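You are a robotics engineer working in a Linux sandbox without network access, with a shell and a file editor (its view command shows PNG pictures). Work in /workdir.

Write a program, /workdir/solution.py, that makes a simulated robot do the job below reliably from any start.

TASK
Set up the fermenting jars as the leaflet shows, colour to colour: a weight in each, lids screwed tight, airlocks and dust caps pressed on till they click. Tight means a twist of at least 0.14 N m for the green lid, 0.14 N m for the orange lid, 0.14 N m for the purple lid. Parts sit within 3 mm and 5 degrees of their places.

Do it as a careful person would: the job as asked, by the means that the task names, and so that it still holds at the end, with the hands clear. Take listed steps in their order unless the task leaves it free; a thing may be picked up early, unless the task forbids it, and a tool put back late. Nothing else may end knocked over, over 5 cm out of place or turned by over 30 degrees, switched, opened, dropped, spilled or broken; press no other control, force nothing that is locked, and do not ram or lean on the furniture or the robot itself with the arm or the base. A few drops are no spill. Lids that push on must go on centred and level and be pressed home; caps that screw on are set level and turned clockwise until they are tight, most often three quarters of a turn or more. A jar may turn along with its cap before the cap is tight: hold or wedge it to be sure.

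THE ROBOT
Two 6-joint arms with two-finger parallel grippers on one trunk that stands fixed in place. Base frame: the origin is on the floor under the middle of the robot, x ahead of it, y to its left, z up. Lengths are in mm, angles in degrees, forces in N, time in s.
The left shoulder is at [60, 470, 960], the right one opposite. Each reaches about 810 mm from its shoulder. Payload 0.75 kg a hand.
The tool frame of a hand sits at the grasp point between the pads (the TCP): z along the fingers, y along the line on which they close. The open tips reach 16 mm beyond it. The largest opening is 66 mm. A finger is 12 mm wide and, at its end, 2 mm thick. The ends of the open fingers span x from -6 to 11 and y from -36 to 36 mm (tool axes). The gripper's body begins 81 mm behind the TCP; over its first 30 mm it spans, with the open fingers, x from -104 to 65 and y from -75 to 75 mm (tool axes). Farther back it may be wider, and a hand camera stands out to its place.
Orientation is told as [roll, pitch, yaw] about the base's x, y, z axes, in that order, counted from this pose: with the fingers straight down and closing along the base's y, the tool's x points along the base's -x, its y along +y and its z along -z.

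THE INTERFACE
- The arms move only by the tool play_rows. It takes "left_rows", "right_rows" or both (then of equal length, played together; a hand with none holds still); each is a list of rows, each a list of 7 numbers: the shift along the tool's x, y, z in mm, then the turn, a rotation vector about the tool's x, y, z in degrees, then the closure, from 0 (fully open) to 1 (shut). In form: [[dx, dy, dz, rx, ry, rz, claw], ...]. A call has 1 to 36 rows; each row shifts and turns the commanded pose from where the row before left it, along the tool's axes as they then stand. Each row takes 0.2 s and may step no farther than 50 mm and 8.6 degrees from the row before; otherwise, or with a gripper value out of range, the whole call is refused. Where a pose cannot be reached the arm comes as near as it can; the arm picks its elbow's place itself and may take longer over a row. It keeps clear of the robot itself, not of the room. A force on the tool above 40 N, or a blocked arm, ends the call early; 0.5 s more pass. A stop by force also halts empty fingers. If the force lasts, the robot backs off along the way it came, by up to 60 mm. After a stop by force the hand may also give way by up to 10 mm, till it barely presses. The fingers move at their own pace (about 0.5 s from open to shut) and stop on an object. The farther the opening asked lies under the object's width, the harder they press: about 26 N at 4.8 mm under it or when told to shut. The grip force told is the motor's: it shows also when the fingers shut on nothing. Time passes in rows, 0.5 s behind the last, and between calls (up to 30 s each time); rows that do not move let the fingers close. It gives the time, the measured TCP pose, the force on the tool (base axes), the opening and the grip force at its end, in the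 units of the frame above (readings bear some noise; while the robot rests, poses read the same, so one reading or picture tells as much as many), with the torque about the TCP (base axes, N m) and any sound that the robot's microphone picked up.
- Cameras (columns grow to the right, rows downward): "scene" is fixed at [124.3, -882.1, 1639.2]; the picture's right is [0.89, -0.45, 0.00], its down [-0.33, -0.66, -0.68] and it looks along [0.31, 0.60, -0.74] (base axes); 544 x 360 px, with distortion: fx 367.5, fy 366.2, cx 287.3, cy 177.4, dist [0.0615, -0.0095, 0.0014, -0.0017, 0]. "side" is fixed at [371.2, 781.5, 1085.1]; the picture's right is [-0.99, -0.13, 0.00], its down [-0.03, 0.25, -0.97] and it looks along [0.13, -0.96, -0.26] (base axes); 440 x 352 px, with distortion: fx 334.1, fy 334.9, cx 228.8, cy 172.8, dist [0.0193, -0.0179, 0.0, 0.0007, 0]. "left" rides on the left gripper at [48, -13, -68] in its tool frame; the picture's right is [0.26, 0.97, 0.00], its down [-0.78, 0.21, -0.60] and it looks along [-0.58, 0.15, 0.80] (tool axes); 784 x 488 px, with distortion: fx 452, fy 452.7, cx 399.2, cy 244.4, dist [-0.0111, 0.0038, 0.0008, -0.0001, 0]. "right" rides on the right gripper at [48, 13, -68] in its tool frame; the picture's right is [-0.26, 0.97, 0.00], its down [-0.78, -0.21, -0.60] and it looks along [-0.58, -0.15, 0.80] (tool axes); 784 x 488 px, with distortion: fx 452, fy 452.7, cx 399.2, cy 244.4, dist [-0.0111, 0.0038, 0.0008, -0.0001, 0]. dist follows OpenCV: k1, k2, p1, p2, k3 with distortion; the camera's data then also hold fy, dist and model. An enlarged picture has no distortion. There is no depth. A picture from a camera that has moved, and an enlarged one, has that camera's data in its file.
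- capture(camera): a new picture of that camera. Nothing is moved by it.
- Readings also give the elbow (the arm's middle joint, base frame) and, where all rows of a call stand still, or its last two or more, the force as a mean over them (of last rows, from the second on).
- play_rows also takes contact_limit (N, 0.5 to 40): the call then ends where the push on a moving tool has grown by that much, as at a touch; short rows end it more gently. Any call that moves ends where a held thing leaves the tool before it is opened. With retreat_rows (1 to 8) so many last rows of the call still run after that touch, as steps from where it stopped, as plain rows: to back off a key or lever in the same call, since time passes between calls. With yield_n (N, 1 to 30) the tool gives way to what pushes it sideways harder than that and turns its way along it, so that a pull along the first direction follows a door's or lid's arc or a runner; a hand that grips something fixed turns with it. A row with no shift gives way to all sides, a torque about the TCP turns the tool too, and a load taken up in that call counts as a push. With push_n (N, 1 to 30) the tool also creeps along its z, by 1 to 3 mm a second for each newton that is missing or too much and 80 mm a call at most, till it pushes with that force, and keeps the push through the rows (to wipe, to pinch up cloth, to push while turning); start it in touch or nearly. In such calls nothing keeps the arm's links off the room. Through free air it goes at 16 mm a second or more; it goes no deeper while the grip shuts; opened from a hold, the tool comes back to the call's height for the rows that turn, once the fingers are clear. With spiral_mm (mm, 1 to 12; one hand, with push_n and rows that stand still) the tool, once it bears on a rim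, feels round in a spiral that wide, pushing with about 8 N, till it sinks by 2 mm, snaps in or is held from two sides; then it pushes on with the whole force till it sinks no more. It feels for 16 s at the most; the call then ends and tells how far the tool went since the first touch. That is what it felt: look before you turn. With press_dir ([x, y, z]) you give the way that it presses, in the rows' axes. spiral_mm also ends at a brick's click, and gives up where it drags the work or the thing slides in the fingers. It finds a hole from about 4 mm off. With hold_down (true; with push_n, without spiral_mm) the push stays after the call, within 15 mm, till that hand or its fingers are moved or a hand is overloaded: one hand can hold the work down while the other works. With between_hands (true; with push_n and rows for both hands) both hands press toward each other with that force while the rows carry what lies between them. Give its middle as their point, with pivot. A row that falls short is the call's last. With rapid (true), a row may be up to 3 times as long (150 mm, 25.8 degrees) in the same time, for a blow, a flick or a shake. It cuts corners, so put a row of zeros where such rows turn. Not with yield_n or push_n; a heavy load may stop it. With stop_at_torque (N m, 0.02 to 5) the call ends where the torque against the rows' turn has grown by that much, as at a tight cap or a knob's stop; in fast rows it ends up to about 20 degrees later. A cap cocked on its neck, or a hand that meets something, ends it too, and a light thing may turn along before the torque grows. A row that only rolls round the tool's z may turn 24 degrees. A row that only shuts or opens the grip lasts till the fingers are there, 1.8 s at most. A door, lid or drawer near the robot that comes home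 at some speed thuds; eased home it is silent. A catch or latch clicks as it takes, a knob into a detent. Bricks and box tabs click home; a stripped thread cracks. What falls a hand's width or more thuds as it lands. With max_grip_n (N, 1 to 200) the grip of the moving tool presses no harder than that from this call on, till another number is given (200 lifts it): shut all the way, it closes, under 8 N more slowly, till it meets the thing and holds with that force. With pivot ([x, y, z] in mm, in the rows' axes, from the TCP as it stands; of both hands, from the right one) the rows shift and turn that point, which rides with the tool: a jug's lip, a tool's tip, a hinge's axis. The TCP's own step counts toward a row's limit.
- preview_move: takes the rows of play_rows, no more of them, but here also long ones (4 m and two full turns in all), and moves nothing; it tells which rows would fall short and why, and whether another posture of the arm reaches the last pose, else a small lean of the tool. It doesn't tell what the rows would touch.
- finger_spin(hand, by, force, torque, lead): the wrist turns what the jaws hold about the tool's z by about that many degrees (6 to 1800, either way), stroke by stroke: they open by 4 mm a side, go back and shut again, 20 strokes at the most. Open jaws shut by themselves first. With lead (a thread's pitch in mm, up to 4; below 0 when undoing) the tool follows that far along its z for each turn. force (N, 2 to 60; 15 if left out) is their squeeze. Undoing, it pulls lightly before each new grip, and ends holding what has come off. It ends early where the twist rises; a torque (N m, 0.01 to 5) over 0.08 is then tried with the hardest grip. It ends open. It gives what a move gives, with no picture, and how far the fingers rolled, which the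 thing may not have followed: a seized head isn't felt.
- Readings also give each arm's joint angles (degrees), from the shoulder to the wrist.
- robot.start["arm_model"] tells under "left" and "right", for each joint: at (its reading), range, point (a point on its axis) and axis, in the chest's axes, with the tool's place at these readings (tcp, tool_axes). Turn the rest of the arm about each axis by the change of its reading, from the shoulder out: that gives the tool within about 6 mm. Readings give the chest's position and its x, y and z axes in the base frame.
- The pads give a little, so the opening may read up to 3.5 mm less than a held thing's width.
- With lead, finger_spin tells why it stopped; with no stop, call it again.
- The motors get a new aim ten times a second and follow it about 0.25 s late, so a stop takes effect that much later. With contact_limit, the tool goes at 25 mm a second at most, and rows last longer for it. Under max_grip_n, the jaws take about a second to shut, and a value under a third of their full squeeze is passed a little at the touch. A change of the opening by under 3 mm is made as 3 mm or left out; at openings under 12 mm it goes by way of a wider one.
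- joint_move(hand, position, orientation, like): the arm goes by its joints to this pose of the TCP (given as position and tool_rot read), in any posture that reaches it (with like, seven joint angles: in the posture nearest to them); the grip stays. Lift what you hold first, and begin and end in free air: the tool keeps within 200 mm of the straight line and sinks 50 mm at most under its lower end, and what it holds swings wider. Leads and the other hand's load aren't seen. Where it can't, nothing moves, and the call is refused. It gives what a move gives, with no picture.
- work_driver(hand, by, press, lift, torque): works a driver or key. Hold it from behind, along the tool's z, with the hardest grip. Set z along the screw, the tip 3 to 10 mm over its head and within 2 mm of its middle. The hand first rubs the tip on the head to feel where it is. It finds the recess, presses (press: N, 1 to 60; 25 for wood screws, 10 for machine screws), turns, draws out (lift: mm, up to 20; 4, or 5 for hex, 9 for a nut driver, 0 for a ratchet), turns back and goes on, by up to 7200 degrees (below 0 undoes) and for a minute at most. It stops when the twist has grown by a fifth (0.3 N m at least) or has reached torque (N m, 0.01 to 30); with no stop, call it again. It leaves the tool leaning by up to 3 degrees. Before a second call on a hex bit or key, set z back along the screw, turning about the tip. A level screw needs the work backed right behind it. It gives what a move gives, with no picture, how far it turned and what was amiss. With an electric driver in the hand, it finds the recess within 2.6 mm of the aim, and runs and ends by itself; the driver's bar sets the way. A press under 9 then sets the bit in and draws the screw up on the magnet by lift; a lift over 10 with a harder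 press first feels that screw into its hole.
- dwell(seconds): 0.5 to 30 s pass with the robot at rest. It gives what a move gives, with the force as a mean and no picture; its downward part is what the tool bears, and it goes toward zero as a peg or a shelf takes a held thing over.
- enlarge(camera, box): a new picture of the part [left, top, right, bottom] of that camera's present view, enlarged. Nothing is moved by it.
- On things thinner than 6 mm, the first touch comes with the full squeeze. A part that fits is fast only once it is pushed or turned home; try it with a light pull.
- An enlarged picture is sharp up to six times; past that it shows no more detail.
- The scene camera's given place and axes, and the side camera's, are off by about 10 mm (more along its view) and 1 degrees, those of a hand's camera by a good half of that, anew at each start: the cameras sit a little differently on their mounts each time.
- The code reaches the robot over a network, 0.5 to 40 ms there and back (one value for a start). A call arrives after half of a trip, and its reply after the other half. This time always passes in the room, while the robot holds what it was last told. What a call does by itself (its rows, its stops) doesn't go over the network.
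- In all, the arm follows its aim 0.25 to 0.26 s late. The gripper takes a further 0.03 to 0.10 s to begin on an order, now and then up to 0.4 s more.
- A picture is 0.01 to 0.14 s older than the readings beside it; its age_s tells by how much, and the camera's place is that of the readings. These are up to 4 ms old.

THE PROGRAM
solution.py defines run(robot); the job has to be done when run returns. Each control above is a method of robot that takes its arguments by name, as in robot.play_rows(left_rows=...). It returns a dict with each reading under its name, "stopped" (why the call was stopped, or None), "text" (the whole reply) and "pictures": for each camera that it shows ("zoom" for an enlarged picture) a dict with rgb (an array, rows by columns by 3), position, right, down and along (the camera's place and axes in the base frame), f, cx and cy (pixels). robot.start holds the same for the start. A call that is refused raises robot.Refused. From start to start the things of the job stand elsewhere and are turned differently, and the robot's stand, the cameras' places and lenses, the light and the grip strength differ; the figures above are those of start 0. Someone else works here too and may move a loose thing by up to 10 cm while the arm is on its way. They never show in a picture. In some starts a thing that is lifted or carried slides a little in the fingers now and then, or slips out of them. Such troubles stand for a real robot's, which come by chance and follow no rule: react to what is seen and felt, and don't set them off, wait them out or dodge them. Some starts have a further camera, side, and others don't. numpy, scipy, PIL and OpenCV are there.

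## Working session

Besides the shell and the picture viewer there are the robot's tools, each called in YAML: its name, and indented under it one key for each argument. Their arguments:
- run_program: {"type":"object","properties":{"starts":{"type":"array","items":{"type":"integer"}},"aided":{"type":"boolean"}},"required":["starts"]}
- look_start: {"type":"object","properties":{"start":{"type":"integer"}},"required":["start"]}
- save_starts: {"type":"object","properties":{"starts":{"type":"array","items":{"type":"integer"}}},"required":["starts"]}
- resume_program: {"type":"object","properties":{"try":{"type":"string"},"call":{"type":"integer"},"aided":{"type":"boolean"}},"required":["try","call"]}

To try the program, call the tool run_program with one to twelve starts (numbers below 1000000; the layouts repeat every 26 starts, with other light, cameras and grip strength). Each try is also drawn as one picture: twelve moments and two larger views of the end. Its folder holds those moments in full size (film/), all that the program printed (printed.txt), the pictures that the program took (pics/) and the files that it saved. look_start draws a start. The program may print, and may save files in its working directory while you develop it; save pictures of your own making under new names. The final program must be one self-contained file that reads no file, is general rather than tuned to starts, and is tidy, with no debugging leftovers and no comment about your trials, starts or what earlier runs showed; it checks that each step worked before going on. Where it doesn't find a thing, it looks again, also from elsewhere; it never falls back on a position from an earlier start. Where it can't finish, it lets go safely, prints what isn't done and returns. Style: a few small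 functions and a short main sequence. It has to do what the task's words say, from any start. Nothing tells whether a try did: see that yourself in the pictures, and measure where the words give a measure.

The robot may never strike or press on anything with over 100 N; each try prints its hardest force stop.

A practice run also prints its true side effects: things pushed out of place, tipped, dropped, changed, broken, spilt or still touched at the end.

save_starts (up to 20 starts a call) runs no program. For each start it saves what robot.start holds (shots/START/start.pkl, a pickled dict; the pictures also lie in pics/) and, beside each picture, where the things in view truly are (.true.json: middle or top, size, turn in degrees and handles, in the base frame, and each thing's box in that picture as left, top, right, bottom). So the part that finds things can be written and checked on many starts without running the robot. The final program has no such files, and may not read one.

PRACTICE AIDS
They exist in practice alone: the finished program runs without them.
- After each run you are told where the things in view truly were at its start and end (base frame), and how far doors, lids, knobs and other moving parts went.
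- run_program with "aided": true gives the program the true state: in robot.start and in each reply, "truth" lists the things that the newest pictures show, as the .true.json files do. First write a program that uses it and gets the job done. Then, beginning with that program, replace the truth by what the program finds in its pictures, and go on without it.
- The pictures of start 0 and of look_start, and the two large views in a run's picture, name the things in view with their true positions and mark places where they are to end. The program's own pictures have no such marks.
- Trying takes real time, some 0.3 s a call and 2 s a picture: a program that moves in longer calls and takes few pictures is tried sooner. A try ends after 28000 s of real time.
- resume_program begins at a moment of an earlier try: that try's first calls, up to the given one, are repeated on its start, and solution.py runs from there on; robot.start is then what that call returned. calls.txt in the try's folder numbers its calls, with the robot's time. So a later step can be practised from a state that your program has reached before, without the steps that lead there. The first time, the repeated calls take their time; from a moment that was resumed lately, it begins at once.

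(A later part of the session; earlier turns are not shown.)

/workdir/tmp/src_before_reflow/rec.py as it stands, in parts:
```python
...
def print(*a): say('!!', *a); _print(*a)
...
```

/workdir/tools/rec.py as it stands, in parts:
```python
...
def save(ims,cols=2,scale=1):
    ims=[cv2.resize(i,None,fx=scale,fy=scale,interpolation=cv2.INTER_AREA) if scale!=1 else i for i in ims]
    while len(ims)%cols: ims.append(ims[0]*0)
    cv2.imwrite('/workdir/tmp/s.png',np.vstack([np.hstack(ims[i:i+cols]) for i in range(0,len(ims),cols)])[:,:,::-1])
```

run_program:
  starts: [208,209,210,211,212,213,214,215,216,217,218,219]

```text
start 208: the program ran to its end; ended at 1296 s after 709 calls; force stops 0; side effects: none; picture: runs/043_start208/film.png
truly, at the start (base frame, mm): jar holder middle [630.0, -124.0, 755.0], turned -107.0 degrees; cabbage jar middle [565.0, 229.0, 795.0], turned -80.0 degrees; pickle weight middle [418.0, -69.0, 753.0], turned -51.0 degrees; carrot jar middle [675.0, 144.0, 795.0], turned -87.0 degrees; pickle weight middle [467.0, -158.0, 753.0], turned -87.0 degrees; beetroot jar middle [534.0, 90.0, 795.0], turned -90.0 degrees; pickle weight middle [465.0, -228.0, 753.0], turned -92.0 degrees; green lid middle [449.0, -486.0, 754.0], turned -115.0 degrees; green airlock middle [759.0, -417.0, 782.0], turned -68.0 degrees; green dust cap middle [398.0, 204.0, 749.0], turned -70.0 degrees; orange lid middle [609.0, -334.0, 754.0], turned -91.0 degrees; orange airlock middle [783.0, -477.0, 782.0], turned -68.0 degrees; orange dust cap middle [369.0, 23.0, 749.0], turned -109.0 degrees; purple lid middle [388.0, -296.0, 754.0], turned -103.0 degrees; purple airlock middle [735.0, -356.0, 782.0], turned -68.0 degrees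; purple dust cap middle [400.0, 89.0, 749.0], turned -69.0 degrees
truly, at the end (base frame, mm): jar holder middle [632.0, -111.0, 755.0], turned -108.0 degrees; cabbage jar middle [660.0, -20.0, 801.0], turned -139.0 degrees; pickle weight middle [602.0, -202.0, 841.0], turned 154.0 degrees; carrot jar middle [631.0, -111.0, 801.0], turned 142.0 degrees; pickle weight middle [632.0, -111.0, 841.0], turned 139.0 degrees; beetroot jar middle [602.0, -202.0, 801.0], turned -146.0 degrees; pickle weight middle [660.0, -20.0, 841.0], turned -73.0 degrees; green lid middle [660.0, -20.0, 857.0], turned 87.0 degrees; green airlock middle [660.0, -20.0, 893.0], turned -72.0 degrees; green dust cap middle [660.0, -20.0, 925.0], turned -75.0 degrees; orange lid middle [631.0, -111.0, 857.0], turned 79.0 degrees; orange airlock middle [631.0, -111.0, 893.0], turned -53.0 degrees; orange dust cap middle [631.0, -111.0, 925.0], turned -71.0 degrees; purple lid middle [602.0, -202.0, 857.0], turned 43.0 degrees; purple airlock middle [602.0, -202.0, 893.0], turned -52.0 degrees; purple dust cap middle [602.0, -202.0, 925.0], turned -65.0 degrees

start 209: the program ran to its end; ended at 1268 s after 728 calls; force stops 0; side effects: none; picture: runs/043_start209/film.png
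truly, at the start (base frame, mm): jar holder middle [600.0, -42.0, 755.0], turned -104.0 degrees; cabbage jar middle [565.0, 274.0, 795.0], turned -106.0 degrees; pickle weight middle [441.0, 40.0, 753.0], turned -57.0 degrees; carrot jar middle [689.0, 214.0, 795.0], turned -75.0 degrees; pickle weight middle [440.0, -68.0, 753.0], turned -90.0 degrees; beetroot jar middle [540.0, 164.0, 795.0], turned -84.0 degrees; pickle weight middle [428.0, -139.0, 753.0], turned -97.0 degrees; green lid middle [461.0, -374.0, 754.0], turned -113.0 degrees; green airlock middle [691.0, -379.0, 782.0], turned -125.0 degrees; green dust cap middle [354.0, 280.0, 749.0], turned -67.0 degrees; orange lid middle [549.0, -294.0, 754.0], turned -93.0 degrees; orange airlock middle [654.0, -432.0, 782.0], turned -125.0 degrees; orange dust cap middle [434.0, 145.0, 749.0], turned -118.0 degrees; purple lid middle [414.0, -260.0, 754.0], turned -121.0 degrees; purple airlock middle [729.0, -326.0, 782.0], turned -125.0 degrees; purple dust cap middle [346.0, 130.0, 749.0], turned -96.0 degrees
truly, at the end (base frame, mm): jar holder middle [597.0, -40.0, 755.0], turned -105.0 degrees; cabbage jar middle [620.0, 53.0, 801.0], turned 177.0 degrees; pickle weight middle [572.0, -133.0, 841.0], turned -92.0 degrees; carrot jar middle [596.0, -41.0, 801.0], turned -169.0 degrees; pickle weight middle [596.0, -40.0, 841.0], turned 150.0 degrees; beetroot jar middle [572.0, -133.0, 801.0], turned -170.0 degrees; pickle weight middle [619.0, 52.0, 841.0], turned 126.0 degrees; green lid middle [620.0, 53.0, 857.0], turned 106.0 degrees; green airlock middle [620.0, 53.0, 893.0], turned -130.0 degrees; green dust cap middle [620.0, 53.0, 925.0], turned -54.0 degrees; orange lid middle [596.0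, -41.0, 857.0], turned 95.0 degrees; orange airlock middle [596.0, -41.0, 893.0], turned -91.0 degrees; orange dust cap middle [596.0, -41.0, 925.0], turned -161.0 degrees; purple lid middle [572.0, -133.0, 857.0], turned 69.0 degrees; purple airlock middle [572.0, -133.0, 893.0], turned -107.0 degrees; purple dust cap middle [572.0, -133.0, 925.0], turned -84.0 degrees

start 210: the program ran to its end; ended at 1301 s after 703 calls; force stops 0; side effects: none; picture: runs/043_start210/film.png
truly, at the start (base frame, mm): jar holder middle [592.0, -161.0, 755.0], turned -92.0 degrees; cabbage jar middle [546.0, 211.0, 795.0], turned -98.0 degrees; pickle weight middle [453.0, -28.0, 753.0], turned -111.0 degrees; carrot jar middle [648.0, 175.0, 795.0], turned -120.0 degrees; pickle weight middle [457.0, -145.0, 753.0], turned -63.0 degrees; beetroot jar middle [545.0, 75.0, 795.0], turned -72.0 degrees; pickle weight middle [485.0, -276.0, 753.0], turned -115.0 degrees; green lid middle [522.0, -496.0, 754.0], turned -84.0 degrees; green airlock middle [706.0, -451.0, 782.0], turned -125.0 degrees; green dust cap middle [468.0, 214.0, 749.0], turned -125.0 degrees; orange lid middle [558.0, -410.0, 754.0], turned -101.0 degrees; orange airlock middle [668.0, -504.0, 782.0], turned -125.0 degrees; orange dust cap middle [409.0, 53.0, 749.0], turned -98.0 degrees; purple lid middle [386.0, -338.0, 754.0], turned -62.0 degrees; purple airlock middle [743.0, -397.0, 782.0], turned -125.0 degrees; purple dust cap middle [342.0, 41.0, 749.0], turned -115.0 degrees
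truly, at the end (base frame, mm): jar holder middle [590.0, -151.0, 755.0], turned -92.0 degrees; cabbage jar middle [593.0, -55.0, 801.0], turned -147.0 degrees; pickle weight middle [585.0, -246.0, 841.0], turned 118.0 degrees; carrot jar middle [589.0, -150.0, 801.0], turned -178.0 degrees; pickle weight middle [588.0, -150.0, 841.0], turned 116.0 degrees; beetroot jar middle [585.0, -247.0, 801.0], turned -123.0 degrees; pickle weight middle [592.0, -55.0, 841.0], turned -102.0 degrees; green lid middle [593.0, -55.0, 857.0], turned 150.0 degrees; green airlock middle [593.0, -55.0, 893.0], turned -104.0 degrees; green dust cap middle [593.0, -55.0, 925.0], turned -149.0 degrees; orange lid middle [589.0, -150.0, 857.0], turned 50.0 degrees; orange airlock middle [589.0, -150.0, 893.0], turned -66.0 degrees; orange dust cap middle [589.0, -150.0, 925.0], turned -61.0 degrees; purple lid middle [585.0, -247.0, 857.0], turned 139.0 degrees; purple airlock middle [585.0, -247.0, 893.0], turned -87.0 degrees; purple dust cap middle [585.0, -247.0, 925.0], turned -104.0 degrees

start 211: the program ran to its end; ended at 1326 s after 737 calls; force stops 0; side effects: none; picture: runs/043_start211/film.png
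truly, at the start (base frame, mm): jar holder middle [613.0, -135.0, 755.0], turned -80.0 degrees; cabbage jar middle [549.0, 200.0, 795.0], turned -75.0 degrees; pickle weight middle [468.0, -49.0, 753.0], turned -99.0 degrees; carrot jar middle [681.0, 176.0, 795.0], turned -97.0 degrees; pickle weight middle [436.0, -133.0, 753.0], turned -83.0 degrees; beetroot jar middle [568.0, 106.0, 795.0], turned -97.0 degrees; pickle weight middle [428.0, -234.0, 753.0], turned -85.0 degrees; green lid middle [491.0, -505.0, 754.0], turned -96.0 degrees; green airlock middle [714.0, -404.0, 782.0], turned -112.0 degrees; green dust cap middle [402.0, 164.0, 749.0], turned -65.0 degrees; orange lid middle [603.0, -396.0, 754.0], turned -91.0 degrees; orange airlock middle [690.0, -464.0, 782.0], turned -112.0 degrees; orange dust cap middle [426.0, 48.0, 749.0], turned -109.0 degrees; purple lid middle [434.0, -313.0, 754.0], turned -97.0 degrees; purple airlock middle [738.0, -343.0, 782.0], turned -112.0 degrees; purple dust cap middle [483.0, 126.0, 749.0], turned -89.0 degrees
truly, at the end (base frame, mm): jar holder middle [611.0, -125.0, 755.0], turned -79.0 degrees; cabbage jar middle [593.0, -32.0, 801.0], turned -102.0 degrees; pickle weight middle [610.0, -126.0, 841.0], turned 173.0 degrees; carrot jar middle [610.0, -126.0, 801.0], turned -108.0 degrees; pickle weight middle [627.0, -220.0, 841.0], turned -180.0 degrees; beetroot jar middle [628.0, -220.0, 801.0], turned -162.0 degrees; pickle weight middle [592.0, -33.0, 841.0], turned -40.0 degrees; green lid middle [593.0, -32.0, 857.0], turned 150.0 degrees; green airlock middle [593.0, -32.0, 893.0], turned -29.0 degrees; green dust cap middle [593.0, -32.0, 925.0], turned -37.0 degrees; orange lid middle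 [610.0, -126.0, 857.0], turned 142.0 degrees; orange airlock middle [610.0, -126.0, 893.0], turned -49.0 degrees; orange dust cap middle [610.0, -126.0, 925.0], turned -59.0 degrees; purple lid middle [628.0, -220.0, 857.0], turned 107.0 degrees; purple airlock middle [628.0, -220.0, 893.0], turned -65.0 degrees; purple dust cap middle [628.0, -220.0, 925.0], turned -44.0 degrees

start 212: the program ran to its end; ended at 1239 s after 697 calls; force stops 0; side effects: none; picture: runs/043_start212/film.png
truly, at the start (base frame, mm): jar holder middle [626.0, -133.0, 755.0], turned -87.0 degrees; cabbage jar middle [611.0, 226.0, 795.0], turned -71.0 degrees; pickle weight middle [463.0, -42.0, 753.0], turned -80.0 degrees; carrot jar middle [651.0, 100.0, 795.0], turned -90.0 degrees; pickle weight middle [473.0, -149.0, 753.0], turned -76.0 degrees; beetroot jar middle [544.0, 123.0, 795.0], turned -113.0 degrees; pickle weight middle [407.0, -147.0, 753.0], turned -79.0 degrees; green lid middle [366.0, -389.0, 754.0], turned -68.0 degrees; green airlock middle [672.0, -428.0, 782.0], turned -109.0 degrees; green dust cap middle [386.0, 174.0, 749.0], turned -97.0 degrees; orange lid middle [564.0, -351.0, 754.0], turned -78.0 degrees; orange airlock middle [650.0, -490.0, 782.0], turned -109.0 degrees; orange dust cap middle [394.0, 41.0, 749.0], turned -113.0 degrees; purple lid middle [421.0, -254.0, 754.0], turned -74.0 degrees; purple airlock middle [693.0, -367.0, 782.0], turned -109.0 degrees; purple dust cap middle [450.0, 163.0, 749.0], turned -95.0 degrees
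truly, at the end (base frame, mm): jar holder middle [626.0, -123.0, 755.0], turned -87.0 degrees; cabbage jar middle [620.0, -28.0, 801.0], turned -135.0 degrees; pickle weight middle [628.0, -219.0, 841.0], turned 154.0 degrees; carrot jar middle [625.0, -123.0, 801.0], turned -144.0 degrees; pickle weight middle [625.0, -123.0, 841.0], turned -96.0 degrees; beetroot jar middle [629.0, -219.0, 801.0], turned -125.0 degrees; pickle weight middle [619.0, -28.0, 841.0], turned -76.0 degrees; green lid middle [620.0, -28.0, 857.0], turned 129.0 degrees; green airlock middle [620.0, -28.0, 893.0], turned -110.0 degrees; green dust cap middle [620.0, -28.0, 925.0], turned -86.0 degrees; orange lid middle [625.0, -123.0, 857.0], turned 126.0 degrees; orange airlock middle [625.0, -123.0, 893.0], turned -55.0 degrees; orange dust cap middle [625.0, -123.0, 925.0], turned -148.0 degrees; purple lid middle [629.0, -219.0, 857.0], turned 146.0 degrees; purple airlock middle [629.0, -219.0, 893.0], turned -70.0 degrees; purple dust cap middle [629.0, -219.0, 925.0], turned -39.0 degrees

start 213: the program ran to its end; ended at 1248 s after 685 calls; force stops 0; side effects: none; picture: runs/043_start213/film.png
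truly, at the start (base frame, mm): jar holder middle [574.0, -119.0, 755.0], turned -86.0 degrees; cabbage jar middle [558.0, 228.0, 795.0], turned -82.0 degrees; pickle weight middle [424.0, -56.0, 753.0], turned -64.0 degrees; carrot jar middle [674.0, 181.0, 795.0], turned -62.0 degrees; pickle weight middle [455.0, -141.0, 753.0], turned -108.0 degrees; beetroot jar middle [559.0, 105.0, 795.0], turned -101.0 degrees; pickle weight middle [456.0, -248.0, 753.0], turned -83.0 degrees; green lid middle [392.0, -442.0, 754.0], turned -128.0 degrees; green airlock middle [699.0, -461.0, 782.0], turned -52.0 degrees; green dust cap middle [355.0, 121.0, 749.0], turned -128.0 degrees; orange lid middle [558.0, -410.0, 754.0], turned -74.0 degrees; orange airlock middle [739.0, -512.0, 782.0], turned -52.0 degrees; orange dust cap middle [396.0, 45.0, 749.0], turned -63.0 degrees; purple lid middle [442.0, -334.0, 754.0], turned -94.0 degrees; purple airlock middle [659.0, -409.0, 782.0], turned -52.0 degrees; purple dust cap middle [480.0, 124.0, 749.0], turned -108.0 degrees
truly, at the end (base frame, mm): jar holder middle [575.0, -112.0, 755.0], turned -86.0 degrees; cabbage jar middle [568.0, -17.0, 801.0], turned -130.0 degrees; pickle weight middle [579.0, -208.0, 841.0], turned -171.0 degrees; carrot jar middle [574.0, -111.0, 801.0], turned -75.0 degrees; pickle weight middle [573.0, -111.0, 841.0], turned 137.0 degrees; beetroot jar middle [580.0, -208.0, 801.0], turned -151.0 degrees; pickle weight middle [566.0, -17.0, 841.0], turned -51.0 degrees; green lid middle [568.0, -17.0, 857.0], turned 128.0 degrees; green airlock middle [568.0, -17.0, 893.0], turned 50.0 degrees; green dust cap middle [568.0, -17.0, 925.0], turned -110.0 degrees; orange lid middle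 [574.0, -111.0, 857.0], turned 144.0 degrees; orange airlock middle [574.0, -111.0, 893.0], turned -17.0 degrees; orange dust cap middle [574.0, -111.0, 925.0], turned -77.0 degrees; purple lid middle [580.0, -208.0, 857.0], turned 113.0 degrees; purple airlock middle [580.0, -208.0, 893.0], turned -11.0 degrees; purple dust cap middle [580.0, -208.0, 925.0], turned -109.0 degrees

start 214: the program ran to its end; ended at 1280 s after 697 calls; force stops 0; side effects: none; picture: runs/043_start214/film.png
truly, at the start (base frame, mm): jar holder middle [631.0, -133.0, 755.0], turned -75.0 degrees; cabbage jar middle [683.0, 229.0, 795.0], turned -107.0 degrees; pickle weight middle [476.0, -60.0, 753.0], turned -81.0 degrees; carrot jar middle [572.0, 193.0, 795.0], turned -74.0 degrees; pickle weight middle [466.0, -154.0, 753.0], turned -88.0 degrees; beetroot jar middle [669.0, 103.0, 795.0], turned -71.0 degrees; pickle weight middle [469.0, -261.0, 753.0], turned -88.0 degrees; green lid middle [384.0, -423.0, 754.0], turned -88.0 degrees; green airlock middle [762.0, -439.0, 782.0], turned -111.0 degrees; green dust cap middle [350.0, 170.0, 749.0], turned -71.0 degrees; orange lid middle [564.0, -375.0, 754.0], turned -110.0 degrees; orange airlock middle [739.0, -500.0, 782.0], turned -111.0 degrees; orange dust cap middle [364.0, 4.0, 749.0], turned -94.0 degrees; purple lid middle [348.0, -249.0, 754.0], turned -70.0 degrees; purple airlock middle [785.0, -378.0, 782.0], turned -111.0 degrees; purple dust cap middle [392.0, 73.0, 749.0], turned -120.0 degrees
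truly, at the end (base frame, mm): jar holder middle [631.0, -131.0, 755.0], turned -75.0 degrees; cabbage jar middle [604.0, -39.0, 801.0], turned -162.0 degrees; pickle weight middle [629.0, -130.0, 841.0], turned -97.0 degrees; carrot jar middle [630.0, -131.0, 801.0], turned -89.0 degrees; pickle weight middle [655.0, -223.0, 841.0], turned -101.0 degrees; beetroot jar middle [655.0, -223.0, 801.0], turned -124.0 degrees; pickle weight middle [604.0, -39.0, 841.0], turned -57.0 degrees; green lid middle [604.0, -39.0, 857.0], turned 147.0 degrees; green airlock middle [604.0, -39.0, 893.0], turned -41.0 degrees; green dust cap middle [604.0, -39.0, 925.0], turned -26.0 degrees; orange lid middle [630.0, -131.0, 857.0], turned 93.0 degrees; orange airlock middle [630.0, -131.0, 893.0], turned -43.0 degrees; orange dust cap middle [630.0, -131.0, 925.0], turned -42.0 degrees; purple lid middle [655.0, -223.0, 857.0], turned 118.0 degrees; purple airlock middle [655.0, -223.0, 893.0], turned -76.0 degrees; purple dust cap middle [655.0, -223.0, 925.0], turned -48.0 degrees

start 215: the program ran to its end; ended at 1361 s after 747 calls; force stops 0; side effects: none; picture: runs/043_start215/film.png
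truly, at the start (base frame, mm): jar holder middle [570.0, -121.0, 755.0], turned -96.0 degrees; cabbage jar middle [583.0, 239.0, 795.0], turned -97.0 degrees; pickle weight middle [445.0, -23.0, 753.0], turned -122.0 degrees; carrot jar middle [603.0, 157.0, 795.0], turned -87.0 degrees; pickle weight middle [421.0, -137.0, 753.0], turned -104.0 degrees; beetroot jar middle [563.0, 78.0, 795.0], turned -90.0 degrees; pickle weight middle [446.0, -244.0, 753.0], turned -61.0 degrees; green lid middle [401.0, -453.0, 754.0], turned -83.0 degrees; green airlock middle [773.0, -323.0, 782.0], turned -73.0 degrees; green dust cap middle [403.0, 201.0, 749.0], turned -79.0 degrees; orange lid middle [630.0, -355.0, 754.0], turned -94.0 degrees; orange airlock middle [792.0, -385.0, 782.0], turned -73.0 degrees; orange dust cap middle [379.0, -14.0, 749.0], turned -94.0 degrees; purple lid middle [405.0, -352.0, 754.0], turned -67.0 degrees; purple airlock middle [754.0, -261.0, 782.0], turned -73.0 degrees; purple dust cap middle [432.0, 110.0, 749.0], turned -71.0 degrees
truly, at the end (base frame, mm): jar holder middle [570.0, -111.0, 755.0], turned -96.0 degrees; cabbage jar middle [580.0, -17.0, 801.0], turned -161.0 degrees; pickle weight middle [569.0, -111.0, 841.0], turned -144.0 degrees; carrot jar middle [569.0, -111.0, 801.0], turned 133.0 degrees; pickle weight middle [558.0, -206.0, 841.0], turned 92.0 degrees; beetroot jar middle [559.0, -206.0, 801.0], turned 168.0 degrees; pickle weight middle [580.0, -17.0, 841.0], turned -115.0 degrees; green lid middle [580.0, -17.0, 857.0], turned 115.0 degrees; green airlock middle [580.0, -17.0, 893.0], turned -74.0 degrees; green dust cap middle [580.0, -17.0, 925.0], turned -82.0 degrees; orange lid middle [569.0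, -111.0, 857.0], turned 73.0 degrees; orange airlock middle [569.0, -111.0, 893.0], turned -64.0 degrees; orange dust cap middle [569.0, -111.0, 925.0], turned -25.0 degrees; purple lid middle [559.0, -206.0, 857.0], turned 96.0 degrees; purple airlock middle [559.0, -206.0, 893.0], turned -83.0 degrees; purple dust cap middle [559.0, -206.0, 925.0], turned -18.0 degrees

start 216: the program ran to its end; ended at 1326 s after 721 calls; force stops 0; side effects: none; picture: runs/043_start216/film.png
truly, at the start (base frame, mm): jar holder middle [566.0, -145.0, 755.0], turned -89.0 degrees; cabbage jar middle [691.0, 223.0, 795.0], turned -91.0 degrees; pickle weight middle [465.0, -33.0, 753.0], turned -95.0 degrees; carrot jar middle [603.0, 180.0, 795.0], turned -58.0 degrees; pickle weight middle [461.0, -110.0, 753.0], turned -88.0 degrees; beetroot jar middle [605.0, 83.0, 795.0], turned -91.0 degrees; pickle weight middle [470.0, -197.0, 753.0], turned -74.0 degrees; green lid middle [405.0, -455.0, 754.0], turned -67.0 degrees; green airlock middle [757.0, -300.0, 782.0], turned -108.0 degrees; green dust cap middle [429.0, 202.0, 749.0], turned -65.0 degrees; orange lid middle [614.0, -346.0, 754.0], turned -90.0 degrees; orange airlock middle [737.0, -362.0, 782.0], turned -108.0 degrees; orange dust cap middle [348.0, -66.0, 749.0], turned -123.0 degrees; purple lid middle [357.0, -254.0, 754.0], turned -104.0 degrees; purple airlock middle [776.0, -238.0, 782.0], turned -108.0 degrees; purple dust cap middle [512.0, 147.0, 749.0], turned -80.0 degrees
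truly, at the end (base frame, mm): jar holder middle [567.0, -142.0, 755.0], turned -90.0 degrees; cabbage jar middle [565.0, -48.0, 801.0], turned 118.0 degrees; pickle weight middle [565.0, -238.0, 841.0], turned -123.0 degrees; carrot jar middle [565.0, -143.0, 801.0], turned -101.0 degrees; pickle weight middle [565.0, -143.0, 841.0], turned 150.0 degrees; beetroot jar middle [566.0, -239.0, 801.0], turned -173.0 degrees; pickle weight middle [565.0, -47.0, 841.0], turned 108.0 degrees; green lid middle [565.0, -48.0, 857.0], turned 70.0 degrees; green airlock middle [565.0, -48.0, 893.0], turned -53.0 degrees; green dust cap middle [565.0, -48.0, 925.0], turned -53.0 degrees; orange lid middle [565.0, -143.0, 857.0], turned 118.0 degrees; orange airlock middle [565.0, -143.0, 893.0], turned -64.0 degrees; orange dust cap middle [565.0, -143.0, 925.0], turned -92.0 degrees; purple lid middle [566.0, -239.0, 857.0], turned 61.0 degrees; purple airlock middle [566.0, -239.0, 893.0], turned -101.0 degrees; purple dust cap middle [566.0, -239.0, 925.0], turned -32.0 degrees

start 217: the program ran to its end; ended at 1236 s after 686 calls; force stops 0; side effects: none; picture: runs/043_start217/film.png
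truly, at the start (base frame, mm): jar holder middle [601.0, -60.0, 755.0], turned -92.0 degrees; cabbage jar middle [661.0, 334.0, 795.0], turned -67.0 degrees; pickle weight middle [454.0, 42.0, 753.0], turned -78.0 degrees; carrot jar middle [682.0, 194.0, 795.0], turned -86.0 degrees; pickle weight middle [457.0, -43.0, 753.0], turned -62.0 degrees; beetroot jar middle [579.0, 213.0, 795.0], turned -93.0 degrees; pickle weight middle [463.0, -117.0, 753.0], turned -119.0 degrees; green lid middle [544.0, -351.0, 754.0], turned -82.0 degrees; green airlock middle [771.0, -272.0, 782.0], turned -74.0 degrees; green dust cap middle [474.0, 331.0, 749.0], turned -60.0 degrees; orange lid middle [579.0, -263.0, 754.0], turned -83.0 degrees; orange airlock middle [789.0, -334.0, 782.0], turned -74.0 degrees; orange dust cap middle [427.0, 120.0, 749.0], turned -97.0 degrees; purple lid middle [401.0, -222.0, 754.0], turned -60.0 degrees; purple airlock middle [753.0, -209.0, 782.0], turned -74.0 degrees; purple dust cap middle [475.0, 180.0, 749.0], turned -86.0 degrees
truly, at the end (base frame, mm): jar holder middle [602.0, -53.0, 755.0], turned -92.0 degrees; cabbage jar middle [605.0, 42.0, 801.0], turned -166.0 degrees; pickle weight middle [596.0, -148.0, 841.0], turned -125.0 degrees; carrot jar middle [601.0, -54.0, 801.0], turned -133.0 degrees; pickle weight middle [601.0, -54.0, 841.0], turned 173.0 degrees; beetroot jar middle [596.0, -148.0, 801.0], turned -120.0 degrees; pickle weight middle [604.0, 42.0, 841.0], turned -101.0 degrees; green lid middle [605.0, 42.0, 857.0], turned 131.0 degrees; green airlock middle [605.0, 42.0, 893.0], turned -54.0 degrees; green dust cap middle [605.0, 42.0, 925.0], turned -129.0 degrees; orange lid middle [601.0,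 -54.0, 857.0], turned 109.0 degrees; orange airlock middle [601.0, -54.0, 893.0], turned -54.0 degrees; orange dust cap middle [601.0, -54.0, 925.0], turned -106.0 degrees; purple lid middle [596.0, -148.0, 857.0], turned 137.0 degrees; purple airlock middle [596.0, -148.0, 893.0], turned -73.0 degrees; purple dust cap middle [596.0, -148.0, 925.0], turned -78.0 degrees

start 218: the program ran to its end; ended at 1901 s after 1152 calls; force stops 0; side effects: none; picture: runs/043_start218/film.png
truly, at the start (base frame, mm): jar holder middle [627.0, -67.0, 755.0], turned -92.0 degrees; cabbage jar middle [626.0, 318.0, 795.0], turned -86.0 degrees; pickle weight middle [465.0, 52.0, 753.0], turned -72.0 degrees; carrot jar middle [659.0, 177.0, 795.0], turned -117.0 degrees; pickle weight middle [468.0, -58.0, 753.0], turned -69.0 degrees; beetroot jar middle [567.0, 180.0, 795.0], turned -85.0 degrees; pickle weight middle [416.0, -132.0, 753.0], turned -99.0 degrees; green lid middle [444.0, -338.0, 754.0], turned -73.0 degrees; green airlock middle [771.0, -332.0, 782.0], turned -110.0 degrees; green dust cap middle [340.0, 197.0, 749.0], turned -74.0 degrees; orange lid middle [594.0, -292.0, 754.0], turned -71.0 degrees; orange airlock middle [749.0, -394.0, 782.0], turned -110.0 degrees; orange dust cap middle [478.0, 126.0, 749.0], turned -75.0 degrees; purple lid middle [494.0, -242.0, 754.0], turned -108.0 degrees; purple airlock middle [793.0, -271.0, 782.0], turned -110.0 degrees; purple dust cap middle [497.0, 260.0, 749.0], turned -97.0 degrees
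truly, at the end (base frame, mm): jar holder middle [364.0, -80.0, 755.0], turned -90.0 degrees; cabbage jar middle [363.0, 15.0, 801.0], turned -179.0 degrees; pickle weight middle [365.0, -176.0, 841.0], turned 116.0 degrees; carrot jar middle [365.0, -80.0, 801.0], turned -165.0 degrees; pickle weight middle [363.0, 14.0, 841.0], turned -88.0 degrees; beetroot jar middle [365.0, -176.0, 801.0], turned -174.0 degrees; pickle weight middle [364.0, -80.0, 841.0], turned 137.0 degrees; green lid middle [363.0, 15.0, 857.0], turned 129.0 degrees; green airlock middle [363.0, 15.0, 893.0], turned -53.0 degrees; green dust cap middle [340.0, 197.0, 749.0], turned -74.0 degrees; orange lid middle [365.0, -80.0, 857.0], turned 134.0 degrees; orange airlock middle [365.0, -80.0, 893.0], turned -58.0 degrees; orange dust cap middle [478.0, 126.0, 749.0], turned -75.0 degrees; purple lid middle [365.0, -176.0, 857.0], turned 4.0 degrees; purple airlock middle [354.0, -179.0, 895.0], turned -117.0 degrees; purple dust cap middle [497.0, 260.0, 749.0], turned -97.0 degrees
fit_one: the purple airlock didn't click
fit_one: the purple airlock is nowhere to be seen
fit_one: the purple airlock is nowhere to be seen
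fit_one: the purple airlock is nowhere to be seen
fit_one: the purple airlock is nowhere to be seen
fit_one: the purple airlock is nowhere to be seen
Not done: purple airlock, purple dust cap, orange dust cap, green dust cap, holder back in its place

start 219: the program ran to its end; ended at 1435 s after 804 calls; force stops 0; side effects: none; picture: runs/043_start219/film.png
truly, at the start (base frame, mm): jar holder middle [634.0, -170.0, 755.0], turned -83.0 degrees; cabbage jar middle [572.0, 218.0, 795.0], turned -107.0 degrees; pickle weight middle [422.0, -81.0, 753.0], turned -92.0 degrees; carrot jar middle [650.0, 92.0, 795.0], turned -79.0 degrees; pickle weight middle [490.0, -101.0, 753.0], turned -116.0 degrees; beetroot jar middle [538.0, 86.0, 795.0], turned -91.0 degrees; pickle weight middle [464.0, -199.0, 753.0], turned -58.0 degrees; green lid middle [509.0, -502.0, 754.0], turned -55.0 degrees; green airlock middle [771.0, -425.0, 782.0], turned -78.0 degrees; green dust cap middle [410.0, 185.0, 749.0], turned -100.0 degrees; orange lid middle [588.0, -398.0, 754.0], turned -113.0 degrees; orange airlock middle [784.0, -488.0, 782.0], turned -78.0 degrees; orange dust cap middle [424.0, -13.0, 749.0], turned -96.0 degrees; purple lid middle [508.0, -287.0, 754.0], turned -118.0 degrees; purple airlock middle [757.0, -361.0, 782.0], turned -78.0 degrees; purple dust cap middle [377.0, 55.0, 749.0], turned -126.0 degrees
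truly, at the end (base frame, mm): jar holder middle [631.0, -166.0, 755.0], turned -83.0 degrees; cabbage jar middle [618.0, -72.0, 801.0], turned -149.0 degrees; pickle weight middle [643.0, -260.0, 841.0], turned -96.0 degrees; carrot jar middle [631.0, -167.0, 801.0], turned -136.0 degrees; pickle weight middle [631.0, -165.0, 841.0], turned -125.0 degrees; beetroot jar middle [642.0, -261.0, 801.0], turned -137.0 degrees; pickle weight middle [618.0, -72.0, 841.0], turned 173.0 degrees; green lid middle [618.0, -72.0, 857.0], turned 121.0 degrees; green airlock middle [618.0, -72.0, 893.0], turned -43.0 degrees; green dust cap middle [618.0, -72.0, 925.0], turned -77.0 degrees; orange lid middle [631.0, -167.0, 857.0], turned 72.0 degrees; orange airlock middle [631.0, -167.0, 893.0], turned -32.0 degrees; orange dust cap middle [631.0, -167.0, 925.0], turned -35.0 degrees; purple lid middle [642.0, -261.0, 857.0], turned 87.0 degrees; purple airlock middle [642.0, -261.0, 893.0], turned -55.0 degrees; purple dust cap middle [642.0, -261.0, 925.0], turned -101.0 degrees
fit_one: the orange lid doesn't go in
```

```bash
cd /workdir
awk '{print $1,$2,$4}' runs/043_start218/calls.txt | grep capture | sed 's/ capture//' | sed -n '50,75p' | tr '\n' ';'; echo; ls runs/043_start218/pics | grep png | sed -n '54,79p' | tr '\n' ' '; echo; sed -n '495,560p' runs/043_start218/calls.txt | awk '{printf "%s %s %s; ", $1,$2,$4}'
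```

```text
250 441.9;251 442.0;254 445.7;257 451.2;263 461.9;270 471.1;271 471.2;274 478.8;277 485.2;283 498.1;335 599.0;338 604.3;341 609.7;348 623.0;398 719.0;401 723.5;404 727.7;410 738.3;477 875.3;481 888.1;484 895.3;492 912.4;504 931.8;507 937.3;514 953.0;527 975.6;
110_right.png 1110_right.png 1113_right.png 1116_right.png 1119_right.png 1122_right.png 1125_right.png 1128_right.png 1131_right.png 1134_right.png 1137_right.png 1140_right.png 1143_right.png 1149_left.png 1154_right.png 1159_left.png 115_left.png 1164_right.png 1167_right.png 1170_right.png 1173_right.png 1178_left.png 1183_right.png 1188_left.png 1191_left.png 1196_right.png 
495 917.0 play_rows; 496 918.1 play_rows; 497 919.2 play_rows; 498 920.4 play_rows; 499 921.3 play_rows; 500 922.6 play_rows; 501 925.1 play_rows; 502 931.1 play_rows; 503 931.8 joint_move; 504 931.8 capture; 505 936.5 play_rows; 506 937.2 joint_move; 507 937.3 capture; 508 938.5 play_rows; 509 941.6 play_rows; 510 942.9 play_rows; 511 945.2 play_rows; 512 952.2 play_rows; 513 953.0 joint_move; 514 953.0 capture; 515 954.5 play_rows; 516 955.6 play_rows; 517 957.4 play_rows; 518 958.5 play_rows; 519 959.6 play_rows; 520 960.7 play_rows; 521 961.8 play_rows; 522 962.8 play_rows; 523 964.1 play_rows; 524 966.6 play_rows; 525 974.9 play_rows; 526 975.6 joint_move; 527 975.6 capture; 528 984.1 play_rows; 529 989.7 play_rows; 530 990.4 joint_move; 531 990.4 capture; 532 992.3 play_rows; 533 993.0 joint_move; 534 996.4 play_rows; 535 997.7 play_rows; 536 1000.2 play_rows; 537 1008.2 play_rows; 538 1010.3 play_rows; 539 1011.0 joint_move; 540 1011.0 capture; 541 1012.4 play_rows; 542 1014.4 play_rows; 543 1015.5 play_rows; 544 1016.6 play_rows; 545 1018.5 play_rows; 546 1019.6 play_rows; 547 1020.7 play_rows; 548 1021.9 play_rows; 549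 1023.0 play_rows; 550 1024.9 play_rows; 551 1026.0 play_rows; 552 1027.1 play_rows; 553 1029.0 play_rows; 554 1030.2 play_rows; 555 1031.3 play_rows; 556 1033.2 play_rows; 557 1034.3 play_rows; 558 1035.4 play_rows; 559 1036.5 play_rows; 560 1037.7 play_rows; 
```

View /workdir/runs/043_start218/film.png

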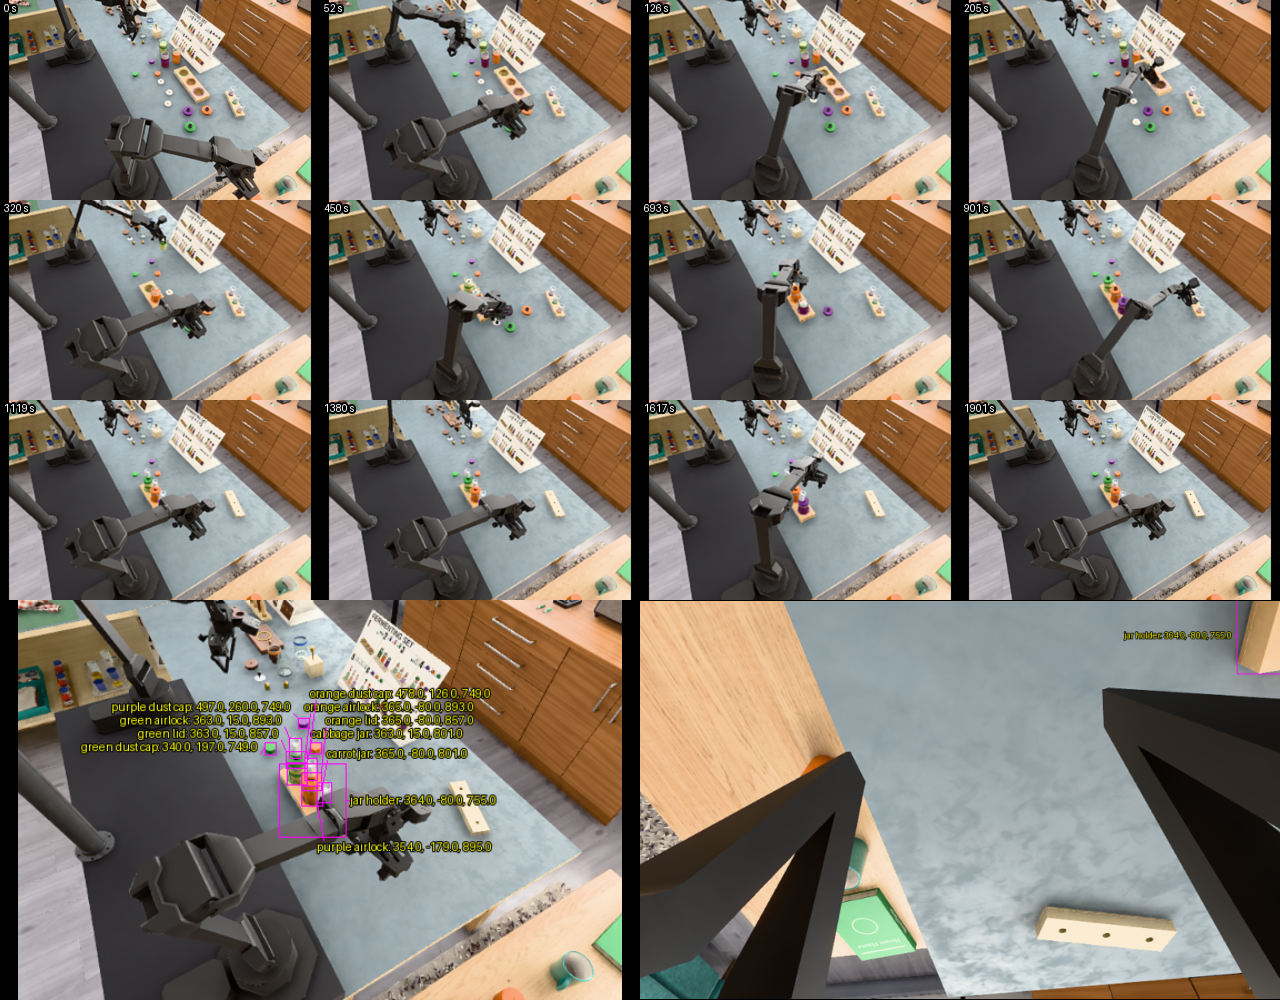

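```bash
cd /workdir && cat > tools/fsheet.py <<'E'
# fsheet.py RUN call call ... : pictures of a FINAL run by call number
import sys,os,glob
from PIL import Image,ImageDraw
run='/workdir/runs/'+sys.argv[1]
calls=[int(l.split()[0]) for l in open(run+'/calls.txt') if 'capture' in l]
P=sorted((p for p in glob.glob(run+'/pics/*.png') if not os.path.basename(p).startswith('000_')),key=lambda p:int(os.path.basename(p).split('_')[0]))
assert len(P)==len(calls),(len(P),len(calls))
M=dict(zip(calls,P)); a,b=map(int,sys.argv[2].split('-')); sel=[c for c in calls if a<=c<=b][:6]
s=Image.new('RGB',(1568,488*((len(sel)+1)//2)))
for i,c in enumerate(sel):
    m=Image.open(M[c]).convert('RGB'); ImageDraw.Draw(m).text((5,5),f'{c} {os.path.basename(M[c])}',fill=(255,255,0)); s.paste(m,((i%2)*784,(i//2)*488))
s.save('/workdir/tmp/s.png'); print([(c,os.path.basename(M[c])) for c in sel])
E
python3 tools/fsheet.py 043_start218 527-600; sed -n '560,600p' runs/043_start218/calls.txt | awk '{printf "%s %s %s; ", $1,$2,$4}'
```

```text
[(527, '577_right.png'), (531, '581_right.png'), (540, '591_right.png'), (571, '622_right.png'), (574, '625_right.png'), (577, '629_right.png')]
560 1037.7 play_rows; 561 1038.8 play_rows; 562 1039.9 play_rows; 563 1041.0 play_rows; 564 1041.9 play_rows; 565 1043.2 play_rows; 566 1045.8 play_rows; 567 1047.7 play_rows; 568 1048.4 joint_move; 569 1055.3 play_rows; 570 1056.0 joint_move; 571 1056.0 capture; 572 1058.5 play_rows; 573 1059.2 joint_move; 574 1059.2 capture; 575 1061.3 play_rows; 576 1062.0 joint_move; 577 1062.0 capture; 578 1064.6 play_rows; 579 1065.3 joint_move; 580 1065.3 capture; 581 1068.6 play_rows; 582 1069.3 joint_move; 583 1069.3 capture; 584 1071.3 play_rows; 585 1072.1 joint_move; 586 1072.1 capture; 587 1074.7 play_rows; 588 1075.4 joint_move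; 589 1075.4 capture; 590 1078.9 play_rows; 591 1079.6 joint_move; 592 1079.6 capture; 593 1082.2 play_rows; 594 1082.9 joint_move; 595 1082.9 capture; 596 1084.5 play_rows; 597 1085.2 joint_move; 598 1085.2 capture; 599 1087.8 play_rows; 600 1088.5 joint_move; 
```

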